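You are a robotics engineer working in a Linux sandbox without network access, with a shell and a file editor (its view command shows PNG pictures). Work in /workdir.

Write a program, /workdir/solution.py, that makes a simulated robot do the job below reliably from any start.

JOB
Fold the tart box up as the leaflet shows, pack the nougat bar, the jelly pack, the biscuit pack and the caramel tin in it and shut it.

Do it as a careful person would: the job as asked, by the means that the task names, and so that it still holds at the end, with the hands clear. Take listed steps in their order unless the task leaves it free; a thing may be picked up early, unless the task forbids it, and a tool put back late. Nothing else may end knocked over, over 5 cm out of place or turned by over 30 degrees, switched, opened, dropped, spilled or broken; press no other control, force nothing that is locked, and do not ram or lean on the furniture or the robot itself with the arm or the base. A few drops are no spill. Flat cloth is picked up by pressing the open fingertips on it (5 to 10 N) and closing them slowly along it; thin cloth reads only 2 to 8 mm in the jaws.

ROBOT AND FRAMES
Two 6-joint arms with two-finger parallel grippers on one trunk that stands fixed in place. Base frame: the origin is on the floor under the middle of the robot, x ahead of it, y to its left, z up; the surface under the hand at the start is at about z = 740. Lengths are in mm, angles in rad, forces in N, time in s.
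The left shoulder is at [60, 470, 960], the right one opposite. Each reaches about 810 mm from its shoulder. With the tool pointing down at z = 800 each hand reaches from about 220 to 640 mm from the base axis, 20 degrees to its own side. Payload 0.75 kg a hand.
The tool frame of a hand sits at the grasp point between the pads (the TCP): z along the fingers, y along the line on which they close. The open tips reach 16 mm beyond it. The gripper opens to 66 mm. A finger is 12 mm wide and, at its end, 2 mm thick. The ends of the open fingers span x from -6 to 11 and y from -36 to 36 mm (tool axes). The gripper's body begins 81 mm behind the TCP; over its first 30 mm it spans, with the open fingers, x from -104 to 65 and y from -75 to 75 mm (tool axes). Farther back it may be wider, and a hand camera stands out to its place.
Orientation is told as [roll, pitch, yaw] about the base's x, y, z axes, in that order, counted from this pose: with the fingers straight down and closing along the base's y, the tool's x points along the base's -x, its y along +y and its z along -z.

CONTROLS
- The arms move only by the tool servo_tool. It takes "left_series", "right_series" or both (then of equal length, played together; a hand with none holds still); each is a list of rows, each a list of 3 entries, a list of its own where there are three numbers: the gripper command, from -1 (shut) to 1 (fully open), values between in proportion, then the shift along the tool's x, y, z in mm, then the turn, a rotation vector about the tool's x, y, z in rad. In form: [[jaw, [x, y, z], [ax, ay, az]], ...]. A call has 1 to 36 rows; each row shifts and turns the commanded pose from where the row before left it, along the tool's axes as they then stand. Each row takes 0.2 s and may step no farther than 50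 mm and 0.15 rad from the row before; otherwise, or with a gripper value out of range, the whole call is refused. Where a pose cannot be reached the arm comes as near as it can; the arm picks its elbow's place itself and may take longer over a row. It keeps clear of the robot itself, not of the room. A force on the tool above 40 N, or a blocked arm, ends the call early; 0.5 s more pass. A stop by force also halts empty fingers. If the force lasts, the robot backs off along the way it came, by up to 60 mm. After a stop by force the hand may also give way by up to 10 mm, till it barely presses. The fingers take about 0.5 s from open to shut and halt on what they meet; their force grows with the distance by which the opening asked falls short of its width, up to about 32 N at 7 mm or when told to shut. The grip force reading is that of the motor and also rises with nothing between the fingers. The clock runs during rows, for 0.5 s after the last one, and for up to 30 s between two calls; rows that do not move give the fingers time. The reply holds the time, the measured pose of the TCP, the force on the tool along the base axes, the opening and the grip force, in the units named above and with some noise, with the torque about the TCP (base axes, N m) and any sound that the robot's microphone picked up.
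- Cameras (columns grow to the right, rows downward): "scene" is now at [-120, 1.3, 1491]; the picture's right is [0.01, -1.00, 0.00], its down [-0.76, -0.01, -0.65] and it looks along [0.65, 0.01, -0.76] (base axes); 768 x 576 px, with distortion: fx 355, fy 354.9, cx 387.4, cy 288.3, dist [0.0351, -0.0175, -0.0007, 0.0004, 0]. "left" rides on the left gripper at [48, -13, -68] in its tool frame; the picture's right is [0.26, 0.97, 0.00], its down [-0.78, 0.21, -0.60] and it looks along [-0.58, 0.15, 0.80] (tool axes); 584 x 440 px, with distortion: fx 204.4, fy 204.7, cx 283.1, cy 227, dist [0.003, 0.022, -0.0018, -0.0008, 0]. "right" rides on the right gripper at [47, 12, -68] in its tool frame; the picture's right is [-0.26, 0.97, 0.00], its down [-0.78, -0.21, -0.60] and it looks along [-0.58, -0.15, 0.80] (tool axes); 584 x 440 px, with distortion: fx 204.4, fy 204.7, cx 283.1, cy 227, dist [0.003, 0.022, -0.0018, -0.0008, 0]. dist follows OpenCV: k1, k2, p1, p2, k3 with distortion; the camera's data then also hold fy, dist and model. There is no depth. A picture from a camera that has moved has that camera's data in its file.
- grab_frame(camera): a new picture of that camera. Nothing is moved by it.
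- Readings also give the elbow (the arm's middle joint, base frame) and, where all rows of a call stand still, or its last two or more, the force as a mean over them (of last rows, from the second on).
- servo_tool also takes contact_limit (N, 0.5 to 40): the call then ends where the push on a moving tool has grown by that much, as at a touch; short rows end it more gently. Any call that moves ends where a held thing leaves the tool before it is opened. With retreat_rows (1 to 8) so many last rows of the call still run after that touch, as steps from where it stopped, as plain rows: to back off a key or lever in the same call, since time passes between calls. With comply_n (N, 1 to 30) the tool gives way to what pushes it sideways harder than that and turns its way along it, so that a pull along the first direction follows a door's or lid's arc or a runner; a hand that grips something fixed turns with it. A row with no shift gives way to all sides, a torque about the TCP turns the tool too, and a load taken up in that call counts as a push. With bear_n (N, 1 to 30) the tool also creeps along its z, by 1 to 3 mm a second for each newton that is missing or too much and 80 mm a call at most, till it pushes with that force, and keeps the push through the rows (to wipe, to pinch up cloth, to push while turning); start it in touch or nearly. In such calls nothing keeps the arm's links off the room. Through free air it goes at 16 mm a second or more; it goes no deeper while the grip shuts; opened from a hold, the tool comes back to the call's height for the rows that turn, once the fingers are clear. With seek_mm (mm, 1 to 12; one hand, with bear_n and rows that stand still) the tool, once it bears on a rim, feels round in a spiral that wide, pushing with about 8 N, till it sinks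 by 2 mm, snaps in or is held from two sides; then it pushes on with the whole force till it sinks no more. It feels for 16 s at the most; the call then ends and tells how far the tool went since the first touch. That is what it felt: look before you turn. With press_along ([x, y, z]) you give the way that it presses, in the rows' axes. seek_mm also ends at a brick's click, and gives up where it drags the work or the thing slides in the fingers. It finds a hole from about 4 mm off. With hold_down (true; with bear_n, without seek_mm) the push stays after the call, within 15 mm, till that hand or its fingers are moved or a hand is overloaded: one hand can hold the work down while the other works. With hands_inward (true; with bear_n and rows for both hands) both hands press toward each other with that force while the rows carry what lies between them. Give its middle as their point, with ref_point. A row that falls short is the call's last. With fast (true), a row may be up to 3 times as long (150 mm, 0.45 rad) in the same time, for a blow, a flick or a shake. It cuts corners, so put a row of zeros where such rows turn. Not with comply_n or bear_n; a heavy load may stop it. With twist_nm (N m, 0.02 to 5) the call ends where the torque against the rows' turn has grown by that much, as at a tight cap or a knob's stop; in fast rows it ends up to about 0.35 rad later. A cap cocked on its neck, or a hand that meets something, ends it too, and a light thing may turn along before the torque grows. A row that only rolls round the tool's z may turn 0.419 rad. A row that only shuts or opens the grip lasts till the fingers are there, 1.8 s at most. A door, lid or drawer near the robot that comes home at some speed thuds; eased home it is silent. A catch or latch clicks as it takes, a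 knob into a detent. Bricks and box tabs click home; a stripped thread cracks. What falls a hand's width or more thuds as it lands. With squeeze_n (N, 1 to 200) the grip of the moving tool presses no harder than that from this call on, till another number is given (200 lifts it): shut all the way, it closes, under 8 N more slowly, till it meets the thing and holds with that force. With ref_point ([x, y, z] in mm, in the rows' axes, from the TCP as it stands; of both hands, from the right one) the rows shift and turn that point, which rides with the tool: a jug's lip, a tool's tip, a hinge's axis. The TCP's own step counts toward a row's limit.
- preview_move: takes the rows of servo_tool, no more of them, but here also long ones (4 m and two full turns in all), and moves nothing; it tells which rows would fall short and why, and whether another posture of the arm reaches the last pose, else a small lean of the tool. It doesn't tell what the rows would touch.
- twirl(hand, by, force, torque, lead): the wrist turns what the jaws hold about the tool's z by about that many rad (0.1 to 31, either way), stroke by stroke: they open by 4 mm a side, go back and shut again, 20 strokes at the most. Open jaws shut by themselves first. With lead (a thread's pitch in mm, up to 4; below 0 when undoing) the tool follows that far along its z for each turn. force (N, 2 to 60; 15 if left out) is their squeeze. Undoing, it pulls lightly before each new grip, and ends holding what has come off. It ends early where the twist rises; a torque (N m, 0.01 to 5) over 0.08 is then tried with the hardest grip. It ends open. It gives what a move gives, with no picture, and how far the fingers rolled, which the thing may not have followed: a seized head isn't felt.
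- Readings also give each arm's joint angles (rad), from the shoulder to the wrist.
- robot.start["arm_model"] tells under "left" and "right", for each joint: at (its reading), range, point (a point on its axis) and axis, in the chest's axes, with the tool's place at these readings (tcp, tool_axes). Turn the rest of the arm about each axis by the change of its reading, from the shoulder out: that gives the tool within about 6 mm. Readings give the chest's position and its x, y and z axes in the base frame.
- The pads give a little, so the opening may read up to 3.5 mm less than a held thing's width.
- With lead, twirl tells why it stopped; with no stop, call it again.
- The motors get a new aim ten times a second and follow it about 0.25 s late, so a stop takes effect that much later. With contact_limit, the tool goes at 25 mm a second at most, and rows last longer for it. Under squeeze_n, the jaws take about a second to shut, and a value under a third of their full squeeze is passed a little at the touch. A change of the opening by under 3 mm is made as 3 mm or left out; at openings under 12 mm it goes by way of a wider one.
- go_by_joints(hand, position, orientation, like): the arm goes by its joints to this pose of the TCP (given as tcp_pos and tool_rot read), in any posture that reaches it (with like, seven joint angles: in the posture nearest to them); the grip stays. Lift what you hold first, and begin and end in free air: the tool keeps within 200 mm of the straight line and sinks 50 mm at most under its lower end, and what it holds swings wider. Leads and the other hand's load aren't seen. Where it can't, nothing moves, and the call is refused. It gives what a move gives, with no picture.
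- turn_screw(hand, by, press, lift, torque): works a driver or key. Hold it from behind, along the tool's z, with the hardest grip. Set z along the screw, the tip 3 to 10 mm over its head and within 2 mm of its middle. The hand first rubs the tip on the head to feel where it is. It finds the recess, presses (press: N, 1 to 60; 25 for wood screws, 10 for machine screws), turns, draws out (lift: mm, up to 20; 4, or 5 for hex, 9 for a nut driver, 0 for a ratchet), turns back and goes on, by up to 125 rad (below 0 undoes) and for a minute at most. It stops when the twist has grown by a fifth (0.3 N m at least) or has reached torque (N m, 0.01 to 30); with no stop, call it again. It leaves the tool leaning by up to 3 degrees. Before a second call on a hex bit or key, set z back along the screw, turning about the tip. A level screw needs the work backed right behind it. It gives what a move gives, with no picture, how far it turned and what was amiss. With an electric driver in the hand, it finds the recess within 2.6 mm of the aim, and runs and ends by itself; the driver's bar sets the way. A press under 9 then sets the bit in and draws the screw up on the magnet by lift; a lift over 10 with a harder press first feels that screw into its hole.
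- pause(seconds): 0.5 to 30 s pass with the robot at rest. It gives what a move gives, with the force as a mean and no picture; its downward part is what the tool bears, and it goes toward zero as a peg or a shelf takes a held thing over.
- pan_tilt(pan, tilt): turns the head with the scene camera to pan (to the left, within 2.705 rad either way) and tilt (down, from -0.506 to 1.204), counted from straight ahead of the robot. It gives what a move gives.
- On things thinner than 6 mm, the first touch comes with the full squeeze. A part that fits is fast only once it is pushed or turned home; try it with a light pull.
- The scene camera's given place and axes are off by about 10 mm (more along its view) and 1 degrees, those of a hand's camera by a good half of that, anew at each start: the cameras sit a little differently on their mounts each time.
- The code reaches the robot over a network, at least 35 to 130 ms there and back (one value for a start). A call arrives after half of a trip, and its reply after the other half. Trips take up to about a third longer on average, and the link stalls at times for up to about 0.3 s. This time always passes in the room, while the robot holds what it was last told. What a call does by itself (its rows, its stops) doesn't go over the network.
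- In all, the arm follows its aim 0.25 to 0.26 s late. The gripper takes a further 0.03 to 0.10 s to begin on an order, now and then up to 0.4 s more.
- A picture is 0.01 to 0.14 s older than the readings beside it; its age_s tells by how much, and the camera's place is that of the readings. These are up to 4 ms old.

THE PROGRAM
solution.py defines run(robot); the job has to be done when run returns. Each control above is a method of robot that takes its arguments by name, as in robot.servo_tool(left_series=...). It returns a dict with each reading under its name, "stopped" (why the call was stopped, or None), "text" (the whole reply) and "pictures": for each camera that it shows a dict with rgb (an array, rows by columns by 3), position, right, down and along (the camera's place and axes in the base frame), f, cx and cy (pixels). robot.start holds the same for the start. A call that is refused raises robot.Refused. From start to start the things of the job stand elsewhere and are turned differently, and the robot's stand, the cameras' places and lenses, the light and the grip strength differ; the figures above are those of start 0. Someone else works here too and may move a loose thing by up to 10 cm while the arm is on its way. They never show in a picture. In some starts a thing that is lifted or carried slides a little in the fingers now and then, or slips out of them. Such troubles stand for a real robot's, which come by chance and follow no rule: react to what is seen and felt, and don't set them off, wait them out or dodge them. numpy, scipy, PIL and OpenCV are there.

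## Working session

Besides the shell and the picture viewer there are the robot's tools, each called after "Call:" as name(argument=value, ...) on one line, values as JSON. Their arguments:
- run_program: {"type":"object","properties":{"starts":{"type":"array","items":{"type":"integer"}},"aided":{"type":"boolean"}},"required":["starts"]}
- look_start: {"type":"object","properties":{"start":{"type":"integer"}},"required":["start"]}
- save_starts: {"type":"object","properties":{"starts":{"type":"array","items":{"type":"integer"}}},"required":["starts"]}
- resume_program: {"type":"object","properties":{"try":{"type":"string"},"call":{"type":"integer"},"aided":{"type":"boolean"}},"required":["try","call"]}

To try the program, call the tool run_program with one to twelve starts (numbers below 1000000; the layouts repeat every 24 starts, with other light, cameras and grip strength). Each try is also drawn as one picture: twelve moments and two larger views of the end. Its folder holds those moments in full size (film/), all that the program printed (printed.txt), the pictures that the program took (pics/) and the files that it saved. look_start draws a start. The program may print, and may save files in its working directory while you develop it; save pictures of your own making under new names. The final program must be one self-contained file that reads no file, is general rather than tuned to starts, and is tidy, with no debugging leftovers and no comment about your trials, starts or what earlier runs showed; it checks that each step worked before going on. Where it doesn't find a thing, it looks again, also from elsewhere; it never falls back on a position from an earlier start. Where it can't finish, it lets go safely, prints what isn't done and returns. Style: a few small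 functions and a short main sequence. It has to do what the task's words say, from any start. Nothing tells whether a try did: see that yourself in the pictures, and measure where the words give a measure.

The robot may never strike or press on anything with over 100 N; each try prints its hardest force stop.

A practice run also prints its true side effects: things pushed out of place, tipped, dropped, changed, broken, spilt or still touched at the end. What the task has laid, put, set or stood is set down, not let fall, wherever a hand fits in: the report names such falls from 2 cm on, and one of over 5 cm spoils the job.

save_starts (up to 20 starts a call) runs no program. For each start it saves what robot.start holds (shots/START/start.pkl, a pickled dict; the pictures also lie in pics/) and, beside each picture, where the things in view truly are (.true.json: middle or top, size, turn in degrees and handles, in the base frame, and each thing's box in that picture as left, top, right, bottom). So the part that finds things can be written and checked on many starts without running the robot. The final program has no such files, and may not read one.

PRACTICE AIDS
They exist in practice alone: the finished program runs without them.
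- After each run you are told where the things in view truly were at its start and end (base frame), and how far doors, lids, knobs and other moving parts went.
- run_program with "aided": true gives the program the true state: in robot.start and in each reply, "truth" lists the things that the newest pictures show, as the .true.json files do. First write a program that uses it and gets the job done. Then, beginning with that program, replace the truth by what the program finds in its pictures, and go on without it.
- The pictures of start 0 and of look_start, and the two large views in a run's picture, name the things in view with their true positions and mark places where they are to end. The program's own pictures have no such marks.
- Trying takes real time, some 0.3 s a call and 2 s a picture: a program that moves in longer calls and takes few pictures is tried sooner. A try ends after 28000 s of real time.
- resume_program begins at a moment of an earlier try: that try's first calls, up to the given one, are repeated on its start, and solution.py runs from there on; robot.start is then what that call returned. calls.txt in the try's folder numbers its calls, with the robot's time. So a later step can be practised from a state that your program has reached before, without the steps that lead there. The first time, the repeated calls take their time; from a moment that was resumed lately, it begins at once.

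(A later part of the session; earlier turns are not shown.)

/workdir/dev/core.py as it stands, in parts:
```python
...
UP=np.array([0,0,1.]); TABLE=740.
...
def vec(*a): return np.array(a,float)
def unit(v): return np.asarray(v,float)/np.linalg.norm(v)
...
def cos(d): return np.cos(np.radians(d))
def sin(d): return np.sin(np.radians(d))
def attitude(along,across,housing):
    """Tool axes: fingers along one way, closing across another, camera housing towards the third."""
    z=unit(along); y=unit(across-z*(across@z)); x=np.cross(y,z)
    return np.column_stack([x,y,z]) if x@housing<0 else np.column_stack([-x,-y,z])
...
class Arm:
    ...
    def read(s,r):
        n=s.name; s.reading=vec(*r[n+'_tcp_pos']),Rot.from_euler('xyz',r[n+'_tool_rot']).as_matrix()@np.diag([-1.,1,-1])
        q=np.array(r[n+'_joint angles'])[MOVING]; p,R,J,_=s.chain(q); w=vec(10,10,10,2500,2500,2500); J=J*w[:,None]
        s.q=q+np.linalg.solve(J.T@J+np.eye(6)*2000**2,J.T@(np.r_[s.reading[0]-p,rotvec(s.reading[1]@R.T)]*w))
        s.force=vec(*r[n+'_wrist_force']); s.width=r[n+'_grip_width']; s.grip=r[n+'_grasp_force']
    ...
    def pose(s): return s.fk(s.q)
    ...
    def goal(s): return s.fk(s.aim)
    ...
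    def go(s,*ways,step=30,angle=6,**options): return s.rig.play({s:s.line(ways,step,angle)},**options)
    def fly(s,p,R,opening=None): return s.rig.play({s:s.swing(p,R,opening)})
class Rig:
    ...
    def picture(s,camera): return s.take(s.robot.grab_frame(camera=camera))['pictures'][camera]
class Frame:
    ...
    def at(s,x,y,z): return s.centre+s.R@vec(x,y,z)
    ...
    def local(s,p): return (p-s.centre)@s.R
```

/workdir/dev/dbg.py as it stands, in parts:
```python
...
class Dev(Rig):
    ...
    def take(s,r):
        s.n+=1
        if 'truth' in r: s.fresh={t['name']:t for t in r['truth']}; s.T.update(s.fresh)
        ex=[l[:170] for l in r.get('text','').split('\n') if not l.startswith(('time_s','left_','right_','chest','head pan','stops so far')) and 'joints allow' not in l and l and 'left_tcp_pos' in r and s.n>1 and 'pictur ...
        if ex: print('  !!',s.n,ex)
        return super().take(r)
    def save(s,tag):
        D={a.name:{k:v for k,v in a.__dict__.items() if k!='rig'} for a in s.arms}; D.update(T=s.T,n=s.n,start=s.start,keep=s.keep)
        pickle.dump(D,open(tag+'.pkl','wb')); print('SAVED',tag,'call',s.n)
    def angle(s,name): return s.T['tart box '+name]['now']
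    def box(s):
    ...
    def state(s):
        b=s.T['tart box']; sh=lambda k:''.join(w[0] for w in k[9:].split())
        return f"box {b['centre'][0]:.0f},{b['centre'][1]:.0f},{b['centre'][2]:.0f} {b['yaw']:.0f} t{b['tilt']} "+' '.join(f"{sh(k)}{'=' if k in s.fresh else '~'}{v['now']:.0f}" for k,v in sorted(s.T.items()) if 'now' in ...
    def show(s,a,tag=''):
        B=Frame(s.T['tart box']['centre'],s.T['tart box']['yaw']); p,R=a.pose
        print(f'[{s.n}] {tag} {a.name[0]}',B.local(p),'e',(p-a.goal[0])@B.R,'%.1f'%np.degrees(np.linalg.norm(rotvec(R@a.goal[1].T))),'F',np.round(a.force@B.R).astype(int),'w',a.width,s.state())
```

```bash
cd /workdir; cat > dev/st.py <<'E'
from dbg import *
class Flap:
    """Plane geometry of a hand rolling about its inner fingertip beside a crease."""
    def __init__(s,hand,hinge,out,housing,L): s.hand,s.hinge,s.out,s.housing,s.L=hand,hinge,out,housing,L
    def way(s,inset,tilt,width,press,short=0,push=0):
        R=attitude(s.out*sin(tilt)-UP*cos(tilt),s.out,s.housing); half=(s.out*cos(tilt)+UP*sin(tilt))*width/2
        return s.hinge-s.out*inset+half+UP*2*max(0,sin(tilt)),R,max(0,width-short),np.r_[-UP*press-s.out*push,np.cross(-half,-UP*press-s.out*push)]
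    def edge(s,th): return vec(s.L*cos(th)+1.5*sin(th),s.L*sin(th)-1.5*cos(th)-1.5)
    def inset(s):
        p,R=s.hand.pose; return (s.hinge-p)@s.out+abs(R[:,1]@s.out)*s.hand.width/2
    def follow(s,d,tilt,c):
        ths=np.arange(0,170,.2); V=s.edge(ths).T+vec(d,0); i=np.argmax(V@vec(-sin(tilt),cos(tilt))>=c); return V[i]@vec(cos(tilt),sin(tilt)),ths[i]
def anchor(a,at,away,N,lean=35,w=30):
    R=attitude(-away*sin(lean)-UP*cos(lean),np.cross(UP,away),UP); p=at+UP*4.9*sin(lean)
    a.fly(p+UP*70,R,w); a.go((p+UP*8,),(p+UP*3,),(p,),(None,None,None,-UP*N),step=20)
def stroke(g,f,a,name,P,steps,dwell,shut=False):
    F=f.hand; d=min(62-f.edge(a)[0],22); t=-3
    p,R,_,_=f.way(d,t,66,0)
    if np.linalg.norm(F.goal[0]-p)>120: F.fly(p+UP*70,R,66)
    F.go((p+UP*max(12,F.goal[0][2]-p[2]),R,66),(p+UP*8,),(p+UP*3,),f.way(d,t,66,0),f.way(d,t,66,P-4),step=20)
    v=f.edge(a)+vec(d,0); c=v@vec(-sin(t),cos(t)); w=v@vec(cos(t),sin(t))
    F.go(f.way(d,t,w-1,P,7),(None,),squeeze_n=8); log=[f'w{F.width:.0f} g{F.grip:.0f} d{f.inset():.0f}']
    for T,S,push in steps:
        slack=F.width-f.follow(d,t,c)[0]; d0=f.inset()
        F.go(*[f.way(d0,u,f.follow(d,u,c)[0]+slack,P,9,push) for u in np.linspace(t,T,4)[1:]],angle=2.5,step=3,squeeze_n=S); t=T
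        log.append(f'{T}:{f.follow(d,t,c)[1]:.0f}/{g.angle(name):.0f} w{F.width:.0f} g{F.grip:.0f} d{f.inset():.0f} F{F.force@f.out:.0f},{F.force[2]:.0f}')
        if F.grip<1 and g.angle(name)<f.follow(d,t,c)[1]-12: shut=dwell=0; break
    print(a,' | '.join(log))
    if shut:
        while F.width>6:
            w=F.width; d0=f.inset(); ws=np.linspace(w,max(2,w-12),4)[1:]
            F.go(*[f.way(min(d0,(u-2)/cos(t)),t,u,8,4) for u in ws],squeeze_n=25); print(f'   close {g.angle(name):.0f} w{F.width:.0f} g{F.grip:.0f} d{f.inset():.0f}',np.round(F.force))
            if F.width>w-3: break
    for i in range(int(np.ceil(dwell/30))): g.take(g.robot.pause(seconds=min(30,dwell)))
    top=g.angle(name); d0=f.inset(); w=F.width; n=int(max((66-w)/3.5,t/4))+1
    F.go(*[f.way(d0+3*k*shut,t*(1-k),w+(66-w)*k,6) for k in np.linspace(0,1,n+1)[1:]],(None,None,None,UP*0),(f.way(d0,0,66,0)[0]+UP*12,),squeeze_n=200)
    print('  top',top,'rest',g.angle(name),g.state()); return top
E
cat > solution.py <<'E'
import sys; sys.path.insert(0,'/workdir/dev')
from st import *
def run(robot):
    g=Dev(robot,resume=('024','dragged')); F,H=g.left,g.right; name='right side'
    B=g.box(); anchor(H,B.at(0,165,3),B.way(0,1,0),20); g.show(H); g.save('anch')
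    for P,ts,dwell,shut in ((22,((1,10,5),(6,14,9),(11,15,10),(16,15,10),(22,13,9),(30,10,7)),0,0),(15,((13,10,4),(26,8,4),(40,5,4)),0,0),(12,((22,8,3),(45,6,3)),0,1),(12,((22,8,3),(45,6,3)),20,1)):
        B=g.box(); top=stroke(g,Flap(F,B.at(86.5,-10,3),B.way(1,0,0),B.way(0,1,0),51.5),g.angle(name),name,P,ts,dwell,shut)
        if top<10: break
    g.save('end')
E
```

```text
(no output)
```

Call:
resume_program(try="024_start21", call=6, aided=true)

```text
start 21: the program crashed; ended at 62 s after 21 calls; force stops 0; side effects: tart box is still touched; tart box lid is still touched; tart box right side is still touched; picture: runs/031_start21/film.png
truly, at the start (base frame, mm): tart box middle [459.0, 6.0, 741.0], turned -170.0 degrees; nougat bar middle [436.0, 375.0, 749.0], turned -77.0 degrees; tart box inside top [459.0, 4.0, 743.0], turned -170.0 degrees; jelly pack middle [598.0, 345.0, 749.0], turned -168.0 degrees; biscuit pack middle [491.0, -494.0, 749.0], turned -168.0 degrees; caramel tin middle [323.0, -387.0, 749.0], turned 152.0 degrees; tart box right back ear middle [368.0, -128.0, 741.0], turned to 0.0 degrees (shut 90.0, open 0.0); tart box right front ear middle [328.0, 102.0, 741.0], turned to -0.0 degrees (shut 90.0, open 0.0); tart box right side middle [348.0, -13.0, 741.0], turned to 0.0 degrees (shut 90.0, open 0.0); tart box wall top middle [434.0, 150.0, 741.0], turned to -0.0 degrees (shut 90.0, open 0.0); tart box inner wall middle [429.0, 178.0, 741.0], turned to 0.0 degrees (shut 90.0, open 0.0); tart box front wall middle [439.0, 121.0, 741.0], turned to -0.0 degrees (shut 90.0, open 0.0); tart box right lid wing middle [398.0, -241.0, 741.0], turned to 0.0 degrees (shut 90.0, open 0.0); tart box back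 wall middle [479.0, -110.0, 741.0], turned to -0.0 degrees (shut 90.0, open 0.0); tart box lid middle [498.0, -220.0, 741.0], turned to 0.0 degrees (shut 90.0, open 0.0); tart box left front ear middle [549.0, 141.0, 741.0], turned to -0.0 degrees (shut 90.0, open 0.0)
truly, at the end (base frame, mm): tart box middle [439.0, 68.0, 741.0], turned -176.0 degrees; nougat bar middle [436.0, 375.0, 749.0], turned -77.0 degrees; tart box inside top [439.0, 66.0, 743.0], turned -176.0 degrees; jelly pack middle [598.0, 345.0, 749.0], turned -168.0 degrees; biscuit pack middle [491.0, -494.0, 749.0], turned -168.0 degrees; caramel tin middle [323.0, -387.0, 749.0], turned 152.0 degrees; tart box right side middle [338.0, 62.0, 763.0], turned to 56.0 degrees (shut 90.0, open 0.0); tart box back wall middle [446.0, -49.0, 741.0], turned to -0.0 degrees (shut 90.0, open 0.0); tart box lid middle [453.0, -161.0, 741.0], turned to 0.0 degrees (shut 90.0, open 0.0); tart box right front ear middle [331.0, 179.0, 763.0], turned to 0.0 degrees (shut 90.0, open 0.0); tart box right back ear middle [346.0, -55.0, 763.0], turned to 0.0 degrees (shut 90.0, open 0.0); tart box left lid wing middle [555.0, -158.0, 742.0], turned to 0.1 degrees (shut 90.0, open 0.0); tart box right lid wing middle [352.0, -171.0, 742.0], turned to 0.1 degrees (shut 90.0, open 0.0); tart box left back ear middle [558.0, -42.0, 742.0], turned to 0.0 degrees (shut 90.0, open 0.0); tart box front wall middle [432.0, 185.0, 742.0], turned to 0.1 degrees (shut 90.0, open 0.0); tart box lid flap middle [460.0, -268.0, 741.0], turned to 0.0 degrees (shut 90.0, open 0.0)
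truly, parts that move: tart box right back ear turns from 90 (shut) to 0 (open) degrees: 0 at the start, 0 to 0 on the way, 0 at the end; tart box right front ear turns from 90 (shut) to 0 (open) degrees: -0 at the start, -0 to -0 on the way, 0 at the end; tart box right side turns from 90 (shut) to 0 (open) degrees: 0 at the start, 0 to 56.8 on the way, 56 at the end; tart box wall top turns from 90 (shut) to 0 (open) degrees: -0 at the start, -0 to 0.1 on the way, 0.1 at the end; tart box inner wall turns from 90 (shut) to 0 (open) degrees: 0 at the start, 0 to 0 on the way, 0 at the end; tart box front wall turns from 90 (shut) to 0 (open) degrees: -0 at the start, -0 to 0.1 on the way, 0.1 at the end; tart box right lid wing turns from 90 (shut) to 0 (open) degrees: 0 at the start, 0 to 0.1 on the way, 0.1 at the end; tart box back wall turns from 90 (shut) to 0 (open) degrees: -0 at the start, -0 to -0 on the way, -0 at the end
  !! 6 ['taken']
[8]  r [ -1.1 164.6   3.7] e [-1.4 -0.2 -2.1] 0.3 F [-4 -3 17] w 29.9 box 438,68,742 -176 t0 
SAVED anch call 8
0.0 w61 g6 d6 | 1:5/3 w56 g9 d6 F6,19 | 6:11/9 w56 g12 d6 F15,22 | 11:17/14 w55 g15 d6 F18,22 | 16:23/19 w55 g14 d7 F18,22 | 22:30/26 w55 g13 d7 F19,23 | 30:39/35 w54 g8 d7 F16,22
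  top 34.8 rest 11.6 box 438,68,742 -176 t0 rs=12
11.6 w54 g3 d6 | 13:31/29 w53 g9 d6 F11,18 | 26:47/44 w51 g7 d5 F11,19 | 40:63/57 w48 g6 d3 F17,19
  top 56.8 rest 26.0 box 439,68,742 -176 t0 rs=26
Traceback (most recent call last):
  File "solution.py", line 7, in run
    B=g.box(); top=stroke(g,Flap(F,B.at(86.5,-10,3),B.way(1,0,0),B.way(0,1,0),51.5),g.angle(name),name,P,ts,dwell,shut)
                   ~~~~~~^^^^^^^^^^^^^^^^^^^^^^^^^^^^^^^^^^^^^^^^^^^^^^^^^^^^^^^^^^^^^^^^^^^^^^^^^^^^^^^^^^^^^^^^^^^^^^
  File "/workdir/dev/st.py", line 25, in stroke
    F.go(*[f.way(d0,u,f.follow(d,u,c)[0]+slack,P,9,push) for u in np.linspace(t,T,4)[1:]],angle=2.5,step=3,squeeze_n=S); t=T
    ~~~~^^^^^^^^^^^^^^^^^^^^^^^^^^^^^^^^^^^^^^^^^^^^^^^^^^^^^^^^^^^^^^^^^^^^^^^^^^^^^^^^^^^^^^^^^^^^^^^^^^^^^^^^^^^^^^^
  File "/workdir/dev/core.py", line 96, in go
    def go(s,*ways,step=30,angle=6,**options): return s.rig.play({s:s.line(ways,step,angle)},**options)
                                                                    ~~~~~~^^^^^^^^^^^^^^^^^
  File "/workdir/dev/core.py", line 76, in line
    if miss>3: raise Failed(f'the {s.name} hand cannot reach {np.round(p+(P-p)*t)} {np.round(q,2)}')
               ^^^^^^^^^^^^^^^^^^^^^^^^^^^^^^^^^^^^^^^^^^^^^^^^^^^^^^^^^^^^^^^^^^^^^^^^^^^^^^^^^^^^^
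core.Failed: the left hand cannot reach [346.  72. 758.] [ 0.7  1.2  0.7  0.5  1.8 -0.8]
```

```bash
cd /workdir; cat > solution.py <<'E'
import sys; sys.path.insert(0,'/workdir/dev')
from st import *
def run(robot):
    g=Dev(robot,resume=('024','dragged')); F,H=g.left,g.right; name='right side'
    B=g.box(); anchor(H,B.at(0,165,3),B.way(0,1,0),20)
    for P,ts,dwell,shut in ((22,((1,10,5),(9,15,10),(20,14,10),(38,9,6)),0,0),(14,((20,9,4),(45,5,4)),0,0),(12,((22,8,3),(45,6,3)),0,1),(10,((45,6,3),),20,1)):
        B=g.box(); top=stroke(g,Flap(F,B.at(86.5,-55,3),B.way(1,0,0),B.way(0,1,0),51.5),g.angle(name),name,P,ts,dwell,shut)
        if top<10: break
        g.save('s%d'%g.n)
E
```

```text
(no output)
```

Call:
resume_program(try="024_start21", call=6, aided=true)

```text
start 21: the program ran to its end; ended at 109 s after 29 calls; force stops 0; side effects: tart box lid is still touched; picture: runs/032_start21/film.png
truly, at the start (base frame, mm): tart box middle [459.0, 6.0, 741.0], turned -170.0 degrees; nougat bar middle [436.0, 375.0, 749.0], turned -77.0 degrees; tart box inside top [459.0, 4.0, 743.0], turned -170.0 degrees; jelly pack middle [598.0, 345.0, 749.0], turned -168.0 degrees; biscuit pack middle [491.0, -494.0, 749.0], turned -168.0 degrees; caramel tin middle [323.0, -387.0, 749.0], turned 152.0 degrees; tart box right back ear middle [368.0, -128.0, 741.0], turned to 0.0 degrees (shut 90.0, open 0.0); tart box right front ear middle [328.0, 102.0, 741.0], turned to -0.0 degrees (shut 90.0, open 0.0); tart box right side middle [348.0, -13.0, 741.0], turned to 0.0 degrees (shut 90.0, open 0.0); tart box wall top middle [434.0, 150.0, 741.0], turned to -0.0 degrees (shut 90.0, open 0.0); tart box inner wall middle [429.0, 178.0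, 741.0], turned to 0.0 degrees (shut 90.0, open 0.0); tart box front wall middle [439.0, 121.0, 741.0], turned to -0.0 degrees (shut 90.0, open 0.0); tart box right lid wing middle [398.0, -241.0, 741.0], turned to 0.0 degrees (shut 90.0, open 0.0); tart box back wall middle [479.0, -110.0, 741.0], turned to -0.0 degrees (shut 90.0, open 0.0); tart box lid middle [498.0, -220.0, 741.0], turned to 0.0 degrees (shut 90.0, open 0.0); tart box left front ear middle [549.0, 141.0, 741.0], turned to -0.0 degrees (shut 90.0, open 0.0)
truly, at the end (base frame, mm): tart box middle [440.0, 67.0, 742.0], turned -177.0 degrees; nougat bar middle [436.0, 375.0, 749.0], turned -77.0 degrees; tart box inside top [440.0, 65.0, 743.0], turned -177.0 degrees; jelly pack middle [598.0, 345.0, 749.0], turned -168.0 degrees; biscuit pack middle [491.0, -494.0, 749.0], turned -168.0 degrees; caramel tin middle [323.0, -387.0, 749.0], turned 152.0 degrees; tart box back wall middle [446.0, -50.0, 741.0], turned to -0.0 degrees (shut 90.0, open 0.0); tart box right side middle [348.0, 62.0, 767.0], turned to 77.8 degrees (shut 90.0, open 0.0); tart box lid middle [453.0, -162.0, 741.0], turned to 0.0 degrees (shut 90.0, open 0.0); tart box right front ear middle [341.0, 179.0, 766.0], turned to 0.0 degrees (shut 90.0, open 0.0); tart box right back ear middle [355.0, -55.0, 766.0], turned to 0.0 degrees (shut 90.0, open 0.0); tart box left lid wing middle [555.0, -159.0, 742.0], turned to 0.1 degrees (shut 90.0, open 0.0); tart box right lid wing middle [351.0, -171.0, 742.0], turned to 0.1 degrees (shut 90.0, open 0.0); tart box left back ear middle [558.0, -43.0, 742.0], turned to 0.1 degrees (shut 90.0, open 0.0); tart box front wall middle [433.0, 184.0, 742.0], turned to 0.2 degrees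 (shut 90.0, open 0.0); tart box wall top middle [432.0, 213.0, 742.0], turned to 0.0 degrees (shut 90.0, open 0.0)
truly, parts that move: tart box right back ear turns from 90 (shut) to 0 (open) degrees: 0 at the start, 0 to 0 on the way, 0 at the end; tart box right front ear turns from 90 (shut) to 0 (open) degrees: -0 at the start, -0 to -0 on the way, 0 at the end; tart box right side turns from 90 (shut) to 0 (open) degrees: 0 at the start, 0 to 133.1 on the way, 77.8 at the end; tart box wall top turns from 90 (shut) to 0 (open) degrees: -0 at the start, -0 to 0.1 on the way, 0 at the end; tart box inner wall turns from 90 (shut) to 0 (open) degrees: 0 at the start, 0 to 0 on the way, 0 at the end; tart box front wall turns from 90 (shut) to 0 (open) degrees: -0 at the start, -0 to 0.2 on the way, 0.2 at the end; tart box right lid wing turns from 90 (shut) to 0 (open) degrees: 0 at the start, 0 to 0.1 on the way, 0.1 at the end; tart box back wall turns from 90 (shut) to 0 (open) degrees: -0 at the start, -0 to -0 on the way, -0 at the end
  !! 6 ['taken']
0.0 w56 g2 d6 | 1:5/4 w55 g9 d6 F8,20 | 9:15/12 w55 g16 d6 F17,23 | 20:28/24 w54 g14 d7 F19,22 | 38:49/44 w52 g8 d7 F18,24
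  top 43.7 rest 17.4 box 439,68,742 -176 t0 rs=17
SAVED s16 call 16
17.4 w54 g1 d7 | 20:46/43 w51 g6 d8 F12,18 | 45:76/69 w46 g4 d5 F14,19
  top 69.3 rest 32.3 box 439,68,742 -177 t0 rs=32
SAVED s21 call 21
32.3 w54 g1 d14 | 22:68/74 w37 g0 d10 F10,13 | 45:100/116 w15 g0 d7 F13,12
   close 133 w2 g31 d5 [ 15. -10.   1.]
  top 133.1 rest 69.0 box 439,68,742 -177 t0 rs=69
SAVED s27 call 27
69.0 w49 g0 d19 | 45:0/78 w50 g0 d16 F13,12
   close 98 w33 g0 d12 [-15.  12.  12.]
   close 114 w16 g0 d6 [-16.  11.  12.]
   close 132 w2 g26 d5 [ 15. -10.  -1.]
  top 131.9 rest 77.8 box 440,67,742 -177 t0 rs=78
SAVED s35 call 35
```

```bash
cd /workdir; cat > solution.py <<'E'
import time,os
def run(robot):
    import sys; sys.path.insert(0,'/workdir/dev')
    t=time.time(); robot.pause(seconds=30); a=time.time()
    robot.servo_tool(left_series=[[1,[0,0,(-1)**(i//6)*-3],[0,0,0]] for i in range(36)]); b=time.time()
    robot.grab_frame(camera='left'); c=time.time(); robot.grab_frame(camera='scene'); d=time.time()
    print(round(t%10000),round(a-t,1),round(b-a,1),round(c-b,1),round(d-c,1),os.cpu_count())
E
```

```text
(no output)
```

Call:
run_program(starts=[21,8,4], aided=true)

```text
start 21: the program ran to its end; ended at 39 s after 4 calls; force stops 0; side effects: none; picture: runs/033_start21/film.png
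truly, at the start (base frame, mm): tart box middle [459.0, 6.0, 741.0], turned -170.0 degrees; nougat bar middle [436.0, 375.0, 749.0], turned -77.0 degrees; tart box inside top [459.0, 4.0, 743.0], turned -170.0 degrees; jelly pack middle [598.0, 345.0, 749.0], turned -168.0 degrees; biscuit pack middle [491.0, -494.0, 749.0], turned -168.0 degrees; caramel tin middle [323.0, -387.0, 749.0], turned 152.0 degrees; tart box right back ear middle [368.0, -128.0, 741.0], turned to 0.0 degrees (shut 90.0, open 0.0); tart box right front ear middle [328.0, 102.0, 741.0], turned to -0.0 degrees (shut 90.0, open 0.0); tart box right side middle [348.0, -13.0, 741.0], turned to 0.0 degrees (shut 90.0, open 0.0); tart box wall top middle [434.0, 150.0, 741.0], turned to -0.0 degrees (shut 90.0, open 0.0); tart box inner wall middle [429.0, 178.0, 741.0], turned to 0.0 degrees (shut 90.0, open 0.0); tart box front wall middle [439.0, 121.0, 741.0], turned to -0.0 degrees (shut 90.0, open 0.0); tart box right lid wing middle [398.0, -241.0, 741.0], turned to 0.0 degrees (shut 90.0, open 0.0); tart box back wall middle [479.0, -110.0, 741.0], turned to -0.0 degrees (shut 90.0, open 0.0); tart box lid middle [498.0, -220.0, 741.0], turned to 0.0 degrees (shut 90.0, open 0.0); tart box left front ear middle [549.0, 141.0, 741.0], turned to -0.0 degrees (shut 90.0, open 0.0)
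truly, at the end (base frame, mm): tart box middle [459.0, 6.0, 741.0], turned -170.0 degrees; nougat bar middle [436.0, 375.0, 749.0], turned -77.0 degrees; tart box inside top [459.0, 4.0, 743.0], turned -170.0 degrees; jelly pack middle [598.0, 345.0, 749.0], turned -168.0 degrees; biscuit pack middle [491.0, -494.0, 749.0], turned -168.0 degrees; caramel tin middle [323.0, -387.0, 749.0], turned 152.0 degrees; tart box right back ear middle [368.0, -128.0, 741.0], turned to 0.0 degrees (shut 90.0, open 0.0); tart box right front ear middle [328.0, 102.0, 741.0], turned to -0.0 degrees (shut 90.0, open 0.0); tart box right side middle [348.0, -13.0, 741.0], turned to 0.0 degrees (shut 90.0, open 0.0); tart box wall top middle [434.0, 150.0, 741.0], turned to -0.0 degrees (shut 90.0, open 0.0); tart box inner wall middle [429.0, 178.0, 741.0], turned to 0.0 degrees (shut 90.0, open 0.0); tart box front wall middle [439.0, 121.0, 741.0], turned to -0.0 degrees (shut 90.0, open 0.0); tart box right lid wing middle [398.0, -241.0, 741.0], turned to 0.0 degrees (shut 90.0, open 0.0); tart box back wall middle [479.0, -110.0, 741.0], turned to -0.0 degrees (shut 90.0, open 0.0); tart box lid middle [498.0, -220.0, 741.0], turned to 0.0 degrees (shut 90.0, open 0.0); tart box left front ear middle [549.0, 141.0, 741.0], turned to -0.0 degrees (shut 90.0, open 0.0)
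truly, parts that move: tart box right back ear turns from 90 (shut) to 0 (open) degrees: 0 at the start, 0 to 0 on the way, 0 at the end; tart box right front ear turns from 90 (shut) to 0 (open) degrees: -0 at the start, -0 to -0 on the way, -0 at the end; tart box right side turns from 90 (shut) to 0 (open) degrees: 0 at the start, 0 to 0 on the way, 0 at the end; tart box wall top turns from 90 (shut) to 0 (open) degrees: -0 at the start, -0 to -0 on the way, -0 at the end; tart box inner wall turns from 90 (shut) to 0 (open) degrees: 0 at the start, 0 to 0 on the way, 0 at the end; tart box front wall turns from 90 (shut) to 0 (open) degrees: -0 at the start, -0 to -0 on the way, -0 at the end; tart box right lid wing turns from 90 (shut) to 0 (open) degrees: 0 at the start, 0 to 0 on the way, 0 at the end; tart box back wall turns from 90 (shut) to 0 (open) degrees: -0 at the start, -0 to -0 on the way, -0 at the end
4992 22.6 6.5 1.1 0.8 2

start 8: the program ran to its end; ended at 39 s after 4 calls; force stops 0; side effects: none; picture: runs/033_start8/film.png
truly, at the start (base frame, mm): tart box middle [411.0, -15.0, 741.0], turned 179.0 degrees; nougat bar middle [474.0, 265.0, 749.0], turned 162.0 degrees; tart box inside top [411.0, -17.0, 743.0], turned 179.0 degrees; jelly pack middle [404.0, 405.0, 749.0], turned -178.0 degrees; biscuit pack middle [661.0, -417.0, 749.0], turned 159.0 degrees; caramel tin middle [392.0, -438.0, 749.0], turned 29.0 degrees; tart box back wall middle [410.0, -132.0, 741.0], turned to -0.0 degrees (shut 90.0, open 0.0); tart box lid middle [408.0, -244.0, 741.0], turned to 0.0 degrees (shut 90.0, open 0.0); tart box right back ear middle [298.0, -131.0, 741.0], turned to 0.0 degrees (shut 90.0, open 0.0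); tart box right lid wing middle [306.0, -247.0, 741.0], turned to 0.0 degrees (shut 90.0, open 0.0); tart box left lid wing middle [510.0, -249.0, 741.0], turned to 0.0 degrees (shut 90.0, open 0.0); tart box left back ear middle [522.0, -133.0, 741.0], turned to 0.0 degrees (shut 90.0, open 0.0); tart box lid flap middle [407.0, -352.0, 741.0], turned to 0.0 degrees (shut 90.0, open 0.0); tart box right side middle [299.0, -14.0, 741.0], turned to 0.0 degrees (shut 90.0, open 0.0); tart box right front ear middle [300.0, 104.0, 741.0], turned to -0.0 degrees (shut 90.0, open 0.0); tart box wall top middle [413.0, 131.0, 741.0], turned to -0.0 degrees (shut 90.0, open 0.0)
truly, at the end (base frame, mm): tart box middle [411.0, -15.0, 741.0], turned 179.0 degrees; nougat bar middle [474.0, 265.0, 749.0], turned 162.0 degrees; tart box inside top [411.0, -17.0, 743.0], turned 179.0 degrees; jelly pack middle [404.0, 405.0, 749.0], turned -178.0 degrees; biscuit pack middle [661.0, -417.0, 749.0], turned 159.0 degrees; caramel tin middle [392.0, -438.0, 749.0], turned 29.0 degrees; tart box back wall middle [410.0, -132.0, 741.0], turned to -0.0 degrees (shut 90.0, open 0.0); tart box lid middle [408.0, -244.0, 741.0], turned to 0.0 degrees (shut 90.0, open 0.0); tart box right back ear middle [298.0, -131.0, 741.0], turned to 0.0 degrees (shut 90.0, open 0.0); tart box right lid wing middle [306.0, -247.0, 741.0], turned to 0.0 degrees (shut 90.0, open 0.0); tart box left lid wing middle [510.0, -249.0, 741.0], turned to 0.0 degrees (shut 90.0, open 0.0); tart box left back ear middle [522.0, -133.0, 741.0], turned to 0.0 degrees (shut 90.0, open 0.0); tart box lid flap middle [407.0, -352.0, 741.0], turned to 0.0 degrees (shut 90.0, open 0.0); tart box right side middle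 [299.0, -14.0, 741.0], turned to 0.0 degrees (shut 90.0, open 0.0); tart box right front ear middle [300.0, 104.0, 741.0], turned to -0.0 degrees (shut 90.0, open 0.0); tart box left side middle [523.0, -16.0, 741.0], turned to 0.0 degrees (shut 90.0, open 0.0)
truly, parts that move: tart box back wall turns from 90 (shut) to 0 (open) degrees: -0 at the start, -0 to -0 on the way, -0 at the end; tart box lid turns from 90 (shut) to 0 (open) degrees: 0 at the start, 0 to 0 on the way, 0 at the end; tart box right back ear turns from 90 (shut) to 0 (open) degrees: 0 at the start, 0 to 0 on the way, 0 at the end; tart box right lid wing turns from 90 (shut) to 0 (open) degrees: 0 at the start, 0 to 0 on the way, 0 at the end; tart box left lid wing turns from 90 (shut) to 0 (open) degrees: 0 at the start, 0 to 0 on the way, 0 at the end; tart box left back ear turns from 90 (shut) to 0 (open) degrees: 0 at the start, 0 to 0 on the way, 0 at the end; tart box lid flap turns from 90 (shut) to 0 (open) degrees: 0 at the start, 0 to 0 on the way, 0 at the end; tart box right side turns from 90 (shut) to 0 (open) degrees: 0 at the start, 0 to 0 on the way, 0 at the end
4992 22.1 6.8 0.9 0.8 2

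start 4: the program ran to its end; ended at 38 s after 4 calls; force stops 0; side effects: none; picture: runs/033_start4/film.png
truly, at the start (base frame, mm): tart box middle [409.0, -28.0, 741.0], turned 17.0 degrees; nougat bar middle [403.0, 474.0, 749.0], turned 122.0 degrees; tart box inside top [408.0, -26.0, 743.0], turned 17.0 degrees; jelly pack middle [504.0, 400.0, 749.0], turned -31.0 degrees; biscuit pack middle [449.0, -349.0, 749.0], turned 43.0 degrees; caramel tin middle [296.0, -332.0, 749.0], turned -113.0 degrees; tart box left front ear middle [336.0, -173.0, 741.0], turned to -0.0 degrees (shut 90.0, open 0.0); tart box left side middle [301.0, -61.0, 741.0], turned to 0.0 degrees (shut 90.0, open 0.0); tart box front wall middle [443.0, -140.0, 741.0], turned to -0.0 degrees (shut 90.0, open 0.0); tart box wall top middle [452.0, -167.0, 741.0], turned to -0.0 degrees (shut 90.0, open 0.0); tart box right lid wing middle [437.0, 225.0, 741.0], turned to 0.0 degrees (shut 90.0, open 0.0); tart box lid middle [341.0, 191.0, 741.0], turned to 0.0 degrees (shut 90.0, open 0.0); tart box inner wall middle [460.0, -194.0, 741.0], turned to 0.0 degrees (shut 90.0, open 0.0); tart box lid flap middle [309.0, 294.0, 741.0], turned to 0.0 degrees (shut 90.0, open 0.0); tart box back wall middle [374.0, 84.0, 741.0], turned to -0.0 degrees (shut 90.0, open 0.0); tart box right back ear middle [481.0, 117.0, 741.0], turned to 0.0 degrees (shut 90.0, open 0.0)
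truly, at the end (base frame, mm): tart box middle [409.0, -28.0, 741.0], turned 17.0 degrees; nougat bar middle [403.0, 474.0, 749.0], turned 122.0 degrees; tart box inside top [408.0, -26.0, 743.0], turned 17.0 degrees; jelly pack middle [504.0, 400.0, 749.0], turned -31.0 degrees; biscuit pack middle [449.0, -349.0, 749.0], turned 43.0 degrees; caramel tin middle [296.0, -332.0, 749.0], turned -113.0 degrees; tart box left front ear middle [336.0, -173.0, 741.0], turned to -0.0 degrees (shut 90.0, open 0.0); tart box left side middle [301.0, -61.0, 741.0], turned to 0.0 degrees (shut 90.0, open 0.0); tart box front wall middle [443.0, -140.0, 741.0], turned to -0.0 degrees (shut 90.0, open 0.0); tart box wall top middle [452.0, -167.0, 741.0], turned to -0.0 degrees (shut 90.0, open 0.0); tart box right lid wing middle [437.0, 225.0, 741.0], turned to 0.0 degrees (shut 90.0, open 0.0); tart box inner wall middle [460.0, -194.0, 741.0], turned to 0.0 degrees (shut 90.0, open 0.0); tart box lid middle [341.0, 191.0, 741.0], turned to 0.0 degrees (shut 90.0, open 0.0); tart box lid flap middle [309.0, 294.0, 741.0], turned to 0.0 degrees (shut 90.0, open 0.0); tart box back wall middle [374.0, 84.0, 741.0], turned to -0.0 degrees (shut 90.0, open 0.0); tart box right back ear middle [481.0, 117.0, 741.0], turned to 0.0 degrees (shut 90.0, open 0.0)
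truly, parts that move: tart box left front ear turns from 90 (shut) to 0 (open) degrees: -0 at the start, -0 to -0 on the way, -0 at the end; tart box left side turns from 90 (shut) to 0 (open) degrees: 0 at the start, 0 to 0 on the way, 0 at the end; tart box front wall turns from 90 (shut) to 0 (open) degrees: -0 at the start, -0 to -0 on the way, -0 at the end; tart box wall top turns from 90 (shut) to 0 (open) degrees: -0 at the start, -0 to -0 on the way, -0 at the end; tart box right lid wing turns from 90 (shut) to 0 (open) degrees: 0 at the start, 0 to 0 on the way, 0 at the end; tart box lid turns from 90 (shut) to 0 (open) degrees: 0 at the start, 0 to 0 on the way, 0 at the end; tart box inner wall turns from 90 (shut) to 0 (open) degrees: 0 at the start, 0 to 0 on the way, 0 at the end; tart box lid flap turns from 90 (shut) to 0 (open) degrees: 0 at the start, 0 to 0 on the way, 0 at the end
4992 22.1 6.6 0.8 0.9 2
```

```bash
cd /workdir; python3 - <<'E'
s=open('dev/st.py').read()
s=s.replace("def stroke(g,f,a,name,P,steps,dwell,shut=False):\n","def stroke(g,f,a,name,P,steps,dwell,shut=False):\n    ang=lambda:'+'.join(f'{g.angle(k):.0f}' for k in name.split(',')); tot=lambda:sum(g.angle(k) for k in name.split(','))\n")
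s=s.replace("{g.angle(name):.0f}","{ang()}").replace("g.angle(name)<","tot()<").replace("top=g.angle(name)","top=tot()").replace("'rest',g.angle(name),","")
open('dev/st.py','w').write(s)
E
cat > solution.py <<'E'
import sys; sys.path.insert(0,'/workdir/dev')
from st import *
def run(robot):
    g=Dev(robot,resume=('024','dragged')); F,H=g.left,g.right; name='wall top,inner wall'
    B=g.box(); anchor(H,B.at(0,60,3),B.way(0,1,0),20)
    for P,ts,dwell,shut in ((22,((1,10,5),(9,15,10),(20,14,10),(38,9,6)),0,0),(14,((20,9,4),(45,5,4)),0,0),(12,((22,8,3),(45,6,3)),0,1)):
        B=g.box(); a=g.angle('wall top')+g.angle('inner wall')*.88
        top=stroke(g,Flap(F,B.at(0,-142.5,3),B.way(0,-1,0),B.way(-1,0,0),57.2),a,name,P,ts,dwell,shut)
        if top<10: break
        g.save('s%d'%g.n)
    g.picture('left')
E
cat dev/geo.py | head -5; python3 - <<'E'
import json
for t in json.load(open('/workdir/shots/0/pics/000_scene.true.json')): print(t) if isinstance(t,dict) and 'tart' in t['name'] else None
E
```

```text
import sys; sys.path.insert(0,'dev')
from lib import *
import json,collections
acc=collections.defaultdict(list)
for s in range(24):
```

Call:
resume_program(try="024_start21", call=6, aided=true)

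```text
start 21: the program crashed; ended at 39 s after 9 calls; force stops 1, the hardest at 43 N; side effects: tart box is still touched; picture: runs/034_start21/film.png
truly, at the start (base frame, mm): tart box middle [459.0, 6.0, 741.0], turned -170.0 degrees; nougat bar middle [436.0, 375.0, 749.0], turned -77.0 degrees; tart box inside top [459.0, 4.0, 743.0], turned -170.0 degrees; jelly pack middle [598.0, 345.0, 749.0], turned -168.0 degrees; biscuit pack middle [491.0, -494.0, 749.0], turned -168.0 degrees; caramel tin middle [323.0, -387.0, 749.0], turned 152.0 degrees; tart box right back ear middle [368.0, -128.0, 741.0], turned to 0.0 degrees (shut 90.0, open 0.0); tart box right front ear middle [328.0, 102.0, 741.0], turned to -0.0 degrees (shut 90.0, open 0.0); tart box right side middle [348.0, -13.0, 741.0], turned to 0.0 degrees (shut 90.0, open 0.0); tart box wall top middle [434.0, 150.0, 741.0], turned to -0.0 degrees (shut 90.0, open 0.0); tart box inner wall middle [429.0, 178.0, 741.0], turned to 0.0 degrees (shut 90.0, open 0.0); tart box front wall middle [439.0, 121.0, 741.0], turned to -0.0 degrees (shut 90.0, open 0.0); tart box right lid wing middle [398.0, -241.0, 741.0], turned to 0.0 degrees (shut 90.0, open 0.0); tart box back wall middle [479.0, -110.0, 741.0], turned to -0.0 degrees (shut 90.0, open 0.0); tart box lid middle [498.0, -220.0, 741.0], turned to 0.0 degrees (shut 90.0, open 0.0); tart box left front ear middle [549.0, 141.0, 741.0], turned to -0.0 degrees (shut 90.0, open 0.0)
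truly, at the end (base frame, mm): tart box middle [438.0, 68.0, 741.0], turned -176.0 degrees; nougat bar middle [436.0, 375.0, 749.0], turned -77.0 degrees; tart box inside top [438.0, 66.0, 743.0], turned -176.0 degrees; jelly pack middle [598.0, 345.0, 749.0], turned -168.0 degrees; biscuit pack middle [491.0, -494.0, 749.0], turned -168.0 degrees; caramel tin middle [323.0, -387.0, 749.0], turned 152.0 degrees; tart box inner wall middle [426.0, 241.0, 746.0], turned to 10.2 degrees (shut 90.0, open 0.0); tart box wall top middle [428.0, 213.0, 742.0], turned to 0.7 degrees (shut 90.0, open 0.0); tart box front wall middle [430.0, 185.0, 742.0], turned to 0.0 degrees (shut 90.0, open 0.0); tart box back wall middle [446.0, -49.0, 741.0], turned to 0.0 degrees (shut 90.0, open 0.0); tart box left front ear middle [542.0, 192.0, 742.0], turned to 0.0 degrees (shut 90.0, open 0.0); tart box left back ear middle [558.0, -41.0, 742.0], turned to 0.0 degrees (shut 90.0, open 0.0); tart box right front ear middle [318.0, 177.0, 742.0], turned to 0.0 degrees (shut 90.0, open 0.0); tart box right back ear middle [334.0, -56.0, 742.0], turned to 0.0 degrees (shut 90.0, open 0.0); tart box left side middle [550.0, 75.0, 742.0], turned to 0.0 degrees (shut 90.0, open 0.0); tart box right side middle [326.0, 60.0, 742.0], turned to 0.0 degrees (shut 90.0, open 0.0)
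truly, parts that move: tart box right back ear turns from 90 (shut) to 0 (open) degrees: 0 at the start, 0 to 0 on the way, 0 at the end; tart box right front ear turns from 90 (shut) to 0 (open) degrees: -0 at the start, -0 to -0 on the way, 0 at the end; tart box right side turns from 90 (shut) to 0 (open) degrees: 0 at the start, 0 to 0 on the way, 0 at the end; tart box wall top turns from 90 (shut) to 0 (open) degrees: -0 at the start, -0 to 12.5 on the way, 0.7 at the end; tart box inner wall turns from 90 (shut) to 0 (open) degrees: 0 at the start, 0 to 32 on the way, 10.2 at the end; tart box front wall turns from 90 (shut) to 0 (open) degrees: -0 at the start, -0.1 to -0 on the way, 0 at the end; tart box right lid wing turns from 90 (shut) to 0 (open) degrees: 0 at the start, 0 to 0 on the way, 0 at the end; tart box back wall turns from 90 (shut) to 0 (open) degrees: -0 at the start, -0 to -0 on the way, 0 at the end
  !! 6 ['taken']
0.1 w60 g8 d1 | 1:5/2+2 w56 g9 d1 F9,20 | 9:13/6+6 w56 g16 d1 F19,24 | 20:25/11+13 w55 g14 d1 F21,25 | 38:44/12+32 w54 g8 d2 F18,25
  !! 15 ['stopped in row 2 (left hand): the force on the tool passed its limit at 43 N (the readings are from after the stop); the commanded pose is now the measured one']
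Traceback (most recent call last):
  File "solution.py", line 8, in run
    top=stroke(g,Flap(F,B.at(0,-142.5,3),B.way(0,-1,0),B.way(-1,0,0),57.2),a,name,P,ts,dwell,shut)
  File "/workdir/dev/st.py", line 37, in stroke
    F.go(*[f.way(d0+3*k*shut,t*(1-k),w+(66-w)*k,6) for k in np.linspace(0,1,n+1)[1:]],(None,None,None,UP*0),(f.way(d0,0,66,0)[0]+UP*12,),squeeze_n=200)
    ~~~~^^^^^^^^^^^^^^^^^^^^^^^^^^^^^^^^^^^^^^^^^^^^^^^^^^^^^^^^^^^^^^^^^^^^^^^^^^^^^^^^^^^^^^^^^^^^^^^^^^^^^^^^^^^^^^^^^^^^^^^^^^^^^^^^^^^^^^^^^^^^^^^
  File "/workdir/dev/core.py", line 96, in go
    def go(s,*ways,step=30,angle=6,**options): return s.rig.play({s:s.line(ways,step,angle)},**options)
                                                      ~~~~~~~~~~^^^^^^^^^^^^^^^^^^^^^^^^^^^^^^^^^^^^^^^
  File "/workdir/dev/core.py", line 112, in play
    raise Failed(reply['stopped'] or 'a pose was out of reach')
core.Failed: stopped in row 2 (left hand): the force on the tool passed its limit at 43 N (the readings are from after the stop); the commanded pose is now the measured one
```

```bash
cd /workdir; cat > dev/job.py <<'E'
from dbg import *
LOG=[]
def pointer(arm,p,lean=0,away=None):
    """Attitude for poking at p: leaning towards the arm's shoulder (or 'away'), at least as far as reach asks."""
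    home=(arm.shoulder-p)*vec(1,1,0); away=unit(home) if away is None else away
    while np.linalg.norm(home-away*215*sin(lean))>555 and lean<55: lean+=1
    return attitude(-away*sin(lean)-UP*cos(lean),np.cross(UP,away),UP-away)
def rise(arm,height=90):
    p=arm.goal[0]
    if p[2]<TABLE+height-5: arm.go((None,None,None,UP*0),(vec(p[0],p[1],TABLE+height),))
def travel(arm,p,R,opening,height=90):
    rise(arm,height); arm.fly(vec(p[0],p[1],max(p[2],TABLE+height)),R,opening)
def hold(arm,at,away,lean,force=20):
    R=pointer(arm,at,lean,away); p=at+UP*2
    travel(arm,p,R,4); arm.go((p+UP*9,),(p+UP*3,),(p,),(None,None,None,-UP*force),step=22)
def park(arm):
    p=vec(330,np.sign(arm.shoulder[1])*400,950); travel(arm,p,pointer(arm,p),66)
class Section:
    """An upright plane across a crease: u counts outward from the crease, z up from the table."""
    def __init__(s,origin,out,housing): s.origin,s.out,s.housing=origin,out,housing
    def way(s,finger,u,z,tilt,width,press=0,push=0,short=0):
        half=(s.out*cos(tilt)+UP*sin(tilt))*width/2*finger; force=-UP*press-s.out*push
        return s.origin+s.out*u+UP*z-half,attitude(s.out*sin(tilt)-UP*cos(tilt),s.out,s.housing),max(0,width-short),np.r_[force,np.cross(half,force)]
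    def roll(s,inset,tilt,*rest,**more): return s.way(-1,-inset,3+2*max(0,sin(tilt)),tilt,*rest,**more)
    def inset(s,arm):
        p,R=arm.pose; return (s.origin-p)@s.out+abs(R[:,1]@s.out)*arm.width/2
def rim(length,angle): return vec(length*cos(angle)+1.5*sin(angle),length*sin(angle)-1.5*cos(angle)-1.5)
def span(length,inset,tilt,bite):
    V=rim(length,np.arange(0,170,.2)).T+vec(inset,0); over=V@vec(-sin(tilt),cos(tilt))>=bite
    return V[over.argmax()]@vec(cos(tilt),sin(tilt)) if over.any() else 20
FIRST=((1,10,5,22),(9,15,10,22),(20,14,10,22),(36,9,6,15))
LATER=((20,9,4,14),(45,6,4,12))
def stroke(g,arm,S,length,angle,steps,names,shut=False,dwell=0):
    ang=lambda:'+'.join(f'{g.angle(k):.0f}' for k in names)
    d=min(62-rim(length,angle)[0],22); t=-3; press=steps[0][3]; p,R,_,_=S.roll(d,t,66)
    if np.linalg.norm(arm.goal[0]-p)>40: travel(arm,p,R,66)
    arm.go((p+UP*9,R,66),(p+UP*3,),S.roll(d,t,66),S.roll(d,t,66,press-4),step=22)
    v=rim(length,angle)+vec(d,0); bite=v@vec(-sin(t),cos(t)); w=v@vec(cos(t),sin(t))
    arm.go(S.roll(d,t,w-1,press,short=8),(None,),squeeze_n=8); log=[f'w{arm.width:.0f} g{arm.grip:.0f} d{S.inset(arm):.0f}']
    for tilt,squeeze,push,press in steps:
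        slack=arm.width-span(length,d,t,bite); inset=S.inset(arm)
        arm.go(*[S.roll(inset,u,span(length,d,u,bite)+slack,press,push,9) for u in np.linspace(t,tilt,4)[1:]],angle=3,step=5,squeeze_n=squeeze); t=tilt
        log.append(f'{t}:{ang()} w{arm.width:.0f} g{arm.grip:.0f} d{S.inset(arm):.0f} F{np.linalg.norm(arm.force):.0f}')
    if shut:
        inset=S.inset(arm); n=int(arm.width/4)+1
        arm.go(*[S.roll(min(inset,max(3,(u-2)/cos(t))),t,u,8,short=4) for u in np.linspace(arm.width,2,n+1)[1:]],(None,),squeeze_n=25)
        log.append(f'shut:{ang()} w{arm.width:.0f} g{arm.grip:.0f} d{S.inset(arm):.0f}')
    if dwell and arm.width<8: g.take(g.robot.pause(seconds=dwell))
    inset=S.inset(arm); w=arm.width; n=int(max((66-w)/4.5,t/5))+1
    arm.go(S.roll(inset,t,w,5),*[S.roll(inset+3*k,t*(1-k),w+(66-w)*k,5) for k in np.linspace(0,1,n+1)[1:]],(S.roll(inset+3,0,66)[0]+UP*10,None,None,UP*0),squeeze_n=200)
    print(f'[{g.n}]',f'{angle:.0f}',' | '.join(log),'->',ang())
def side(g,arm,s):
    name=('left','right')[s>0]+' side'
    for k in range(5):
        B=g.box(); a=g.angle(name)
        if a>70: break
        stroke(g,arm,Section(B.at(86.5*s,-55,0),B.way(s,0,0),B.way(0,1,0)),51.5,a,FIRST if a<8 else LATER,[name],a>8,20)
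    print(g.state())
def ear(g,arm,s,e):
    B=g.box(); lr=('left','right')[s>0]; name=lr+(' front',' back')[e>0]+' ear'; a=g.angle(lr+' side')
    def spot(b): return B.at(s*(86.5+46/np.tan(np.radians(a))-44*sin(b)+8*max(0,b-60)/60),e*(88.2+44*cos(b)),36)
    R=pointer(arm,spot(-35),12); travel(arm,spot(-35),R,0); arm.go((spot(-35),))
    log=[]
    for bs in ((-15,0,15,30),(45,60,75,90),(105,115,125)):
        arm.go(*[(spot(b),) for b in bs],step=12); log.append(f'{bs[-1]}:{g.angle(name):.0f}/{g.angle(lr+" side"):.0f}')
    arm.go(*[(spot(b),) for b in (105,85,65)],(spot(55)+UP*55,)); print(f'[{g.n}]',name,log,g.state())
def front(g,arm,near):
    names=['front wall','wall top','inner wall','left side','right side','left front ear','right front ear']
    def say(tag): print(f'[{g.n}]',tag,[round(g.angle(k)) for k in names],'e',np.round(B.local(arm.pose[0])-B.local(arm.goal[0])),'w',arm.width,'F',np.round(arm.force@B.R),'box',g.T['tart box']['centre'])
    B=g.box(); S=Section(B.at(0,-91.6,0),B.way(0,-1,0),B.way(-near,0,0))
    p,R,_,_=S.way(1,118,4,-40,66); travel(arm,p,R,66); arm.go((p+UP*10,),(p,),S.way(1,98,4,-40,66),step=15); say('under')
    for part in np.arange(10,91,10).reshape(3,3):
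        arm.go(*[S.way(1,92*cos(a),4+90*sin(a),-40+a*.28,66-a*.36) for a in part],step=10); say(f'up {part[-1]}')
    for part in np.arange(15,91,15).reshape(3,2):
        arm.go(*[S.way(1,-41*sin(a),53+41*cos(a),-15,34) for a in part],step=6); say(f'over {part[-1]}')
    g.picture('scene')
    arm.go(*[S.way(1,-41,53,-15*w/34,w,5) for w in np.linspace(34,0,8)[1:]]); say('shut')
    arm.go(*[S.way(-1,-41,53,7*min(1,w/15),w,5) for w in np.linspace(0,50,11)[1:]]); say('open')
    arm.go(S.way(-1,-41,51,-6,48,5)); say('astride')
    for part in np.arange(10,81,10).reshape(4,2):
        arm.go(*[S.way(-1,-7-34*cos(a),52-34*sin(a),-6+a*.075,9+34*cos(a)+4*(1-a/80)) for a in part],step=5); say(f'down {part[-1]}')
    arm.go(S.way(-1,-8,18,0,10,short=10),(None,),(None,)); say('pinch')
    arm.go(S.way(-1,-18,18,0,30),(None,),(arm.goal[0]+UP*70,)); say('off')
E
cat > solution.py <<'E'
import sys; sys.path.insert(0,'/workdir/dev')
from job import *
def run(robot):
    g=Dev(robot,resume=('024','dragged')); F,H=g.left,g.right; B=g.box()
    hold(H,B.at(0,175,3),B.way(0,1,0),35)
    side(g,F,1); side(g,F,-1); g.save('sides')
    ear(g,F,-1,-1); ear(g,F,1,-1); g.save('ears'); B=g.box()
    hold(H,B.at(0,50,3),B.way(0,1,0),40); B=g.box()
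    stroke(g,F,Section(B.at(0,-142.5,0),B.way(0,-1,0),B.way(-1,0,0)),57.2,0,FIRST,['wall top','inner wall']); g.save('inner')
    front(g,F,1); g.picture('scene')
E
```

```text
(no output)
```

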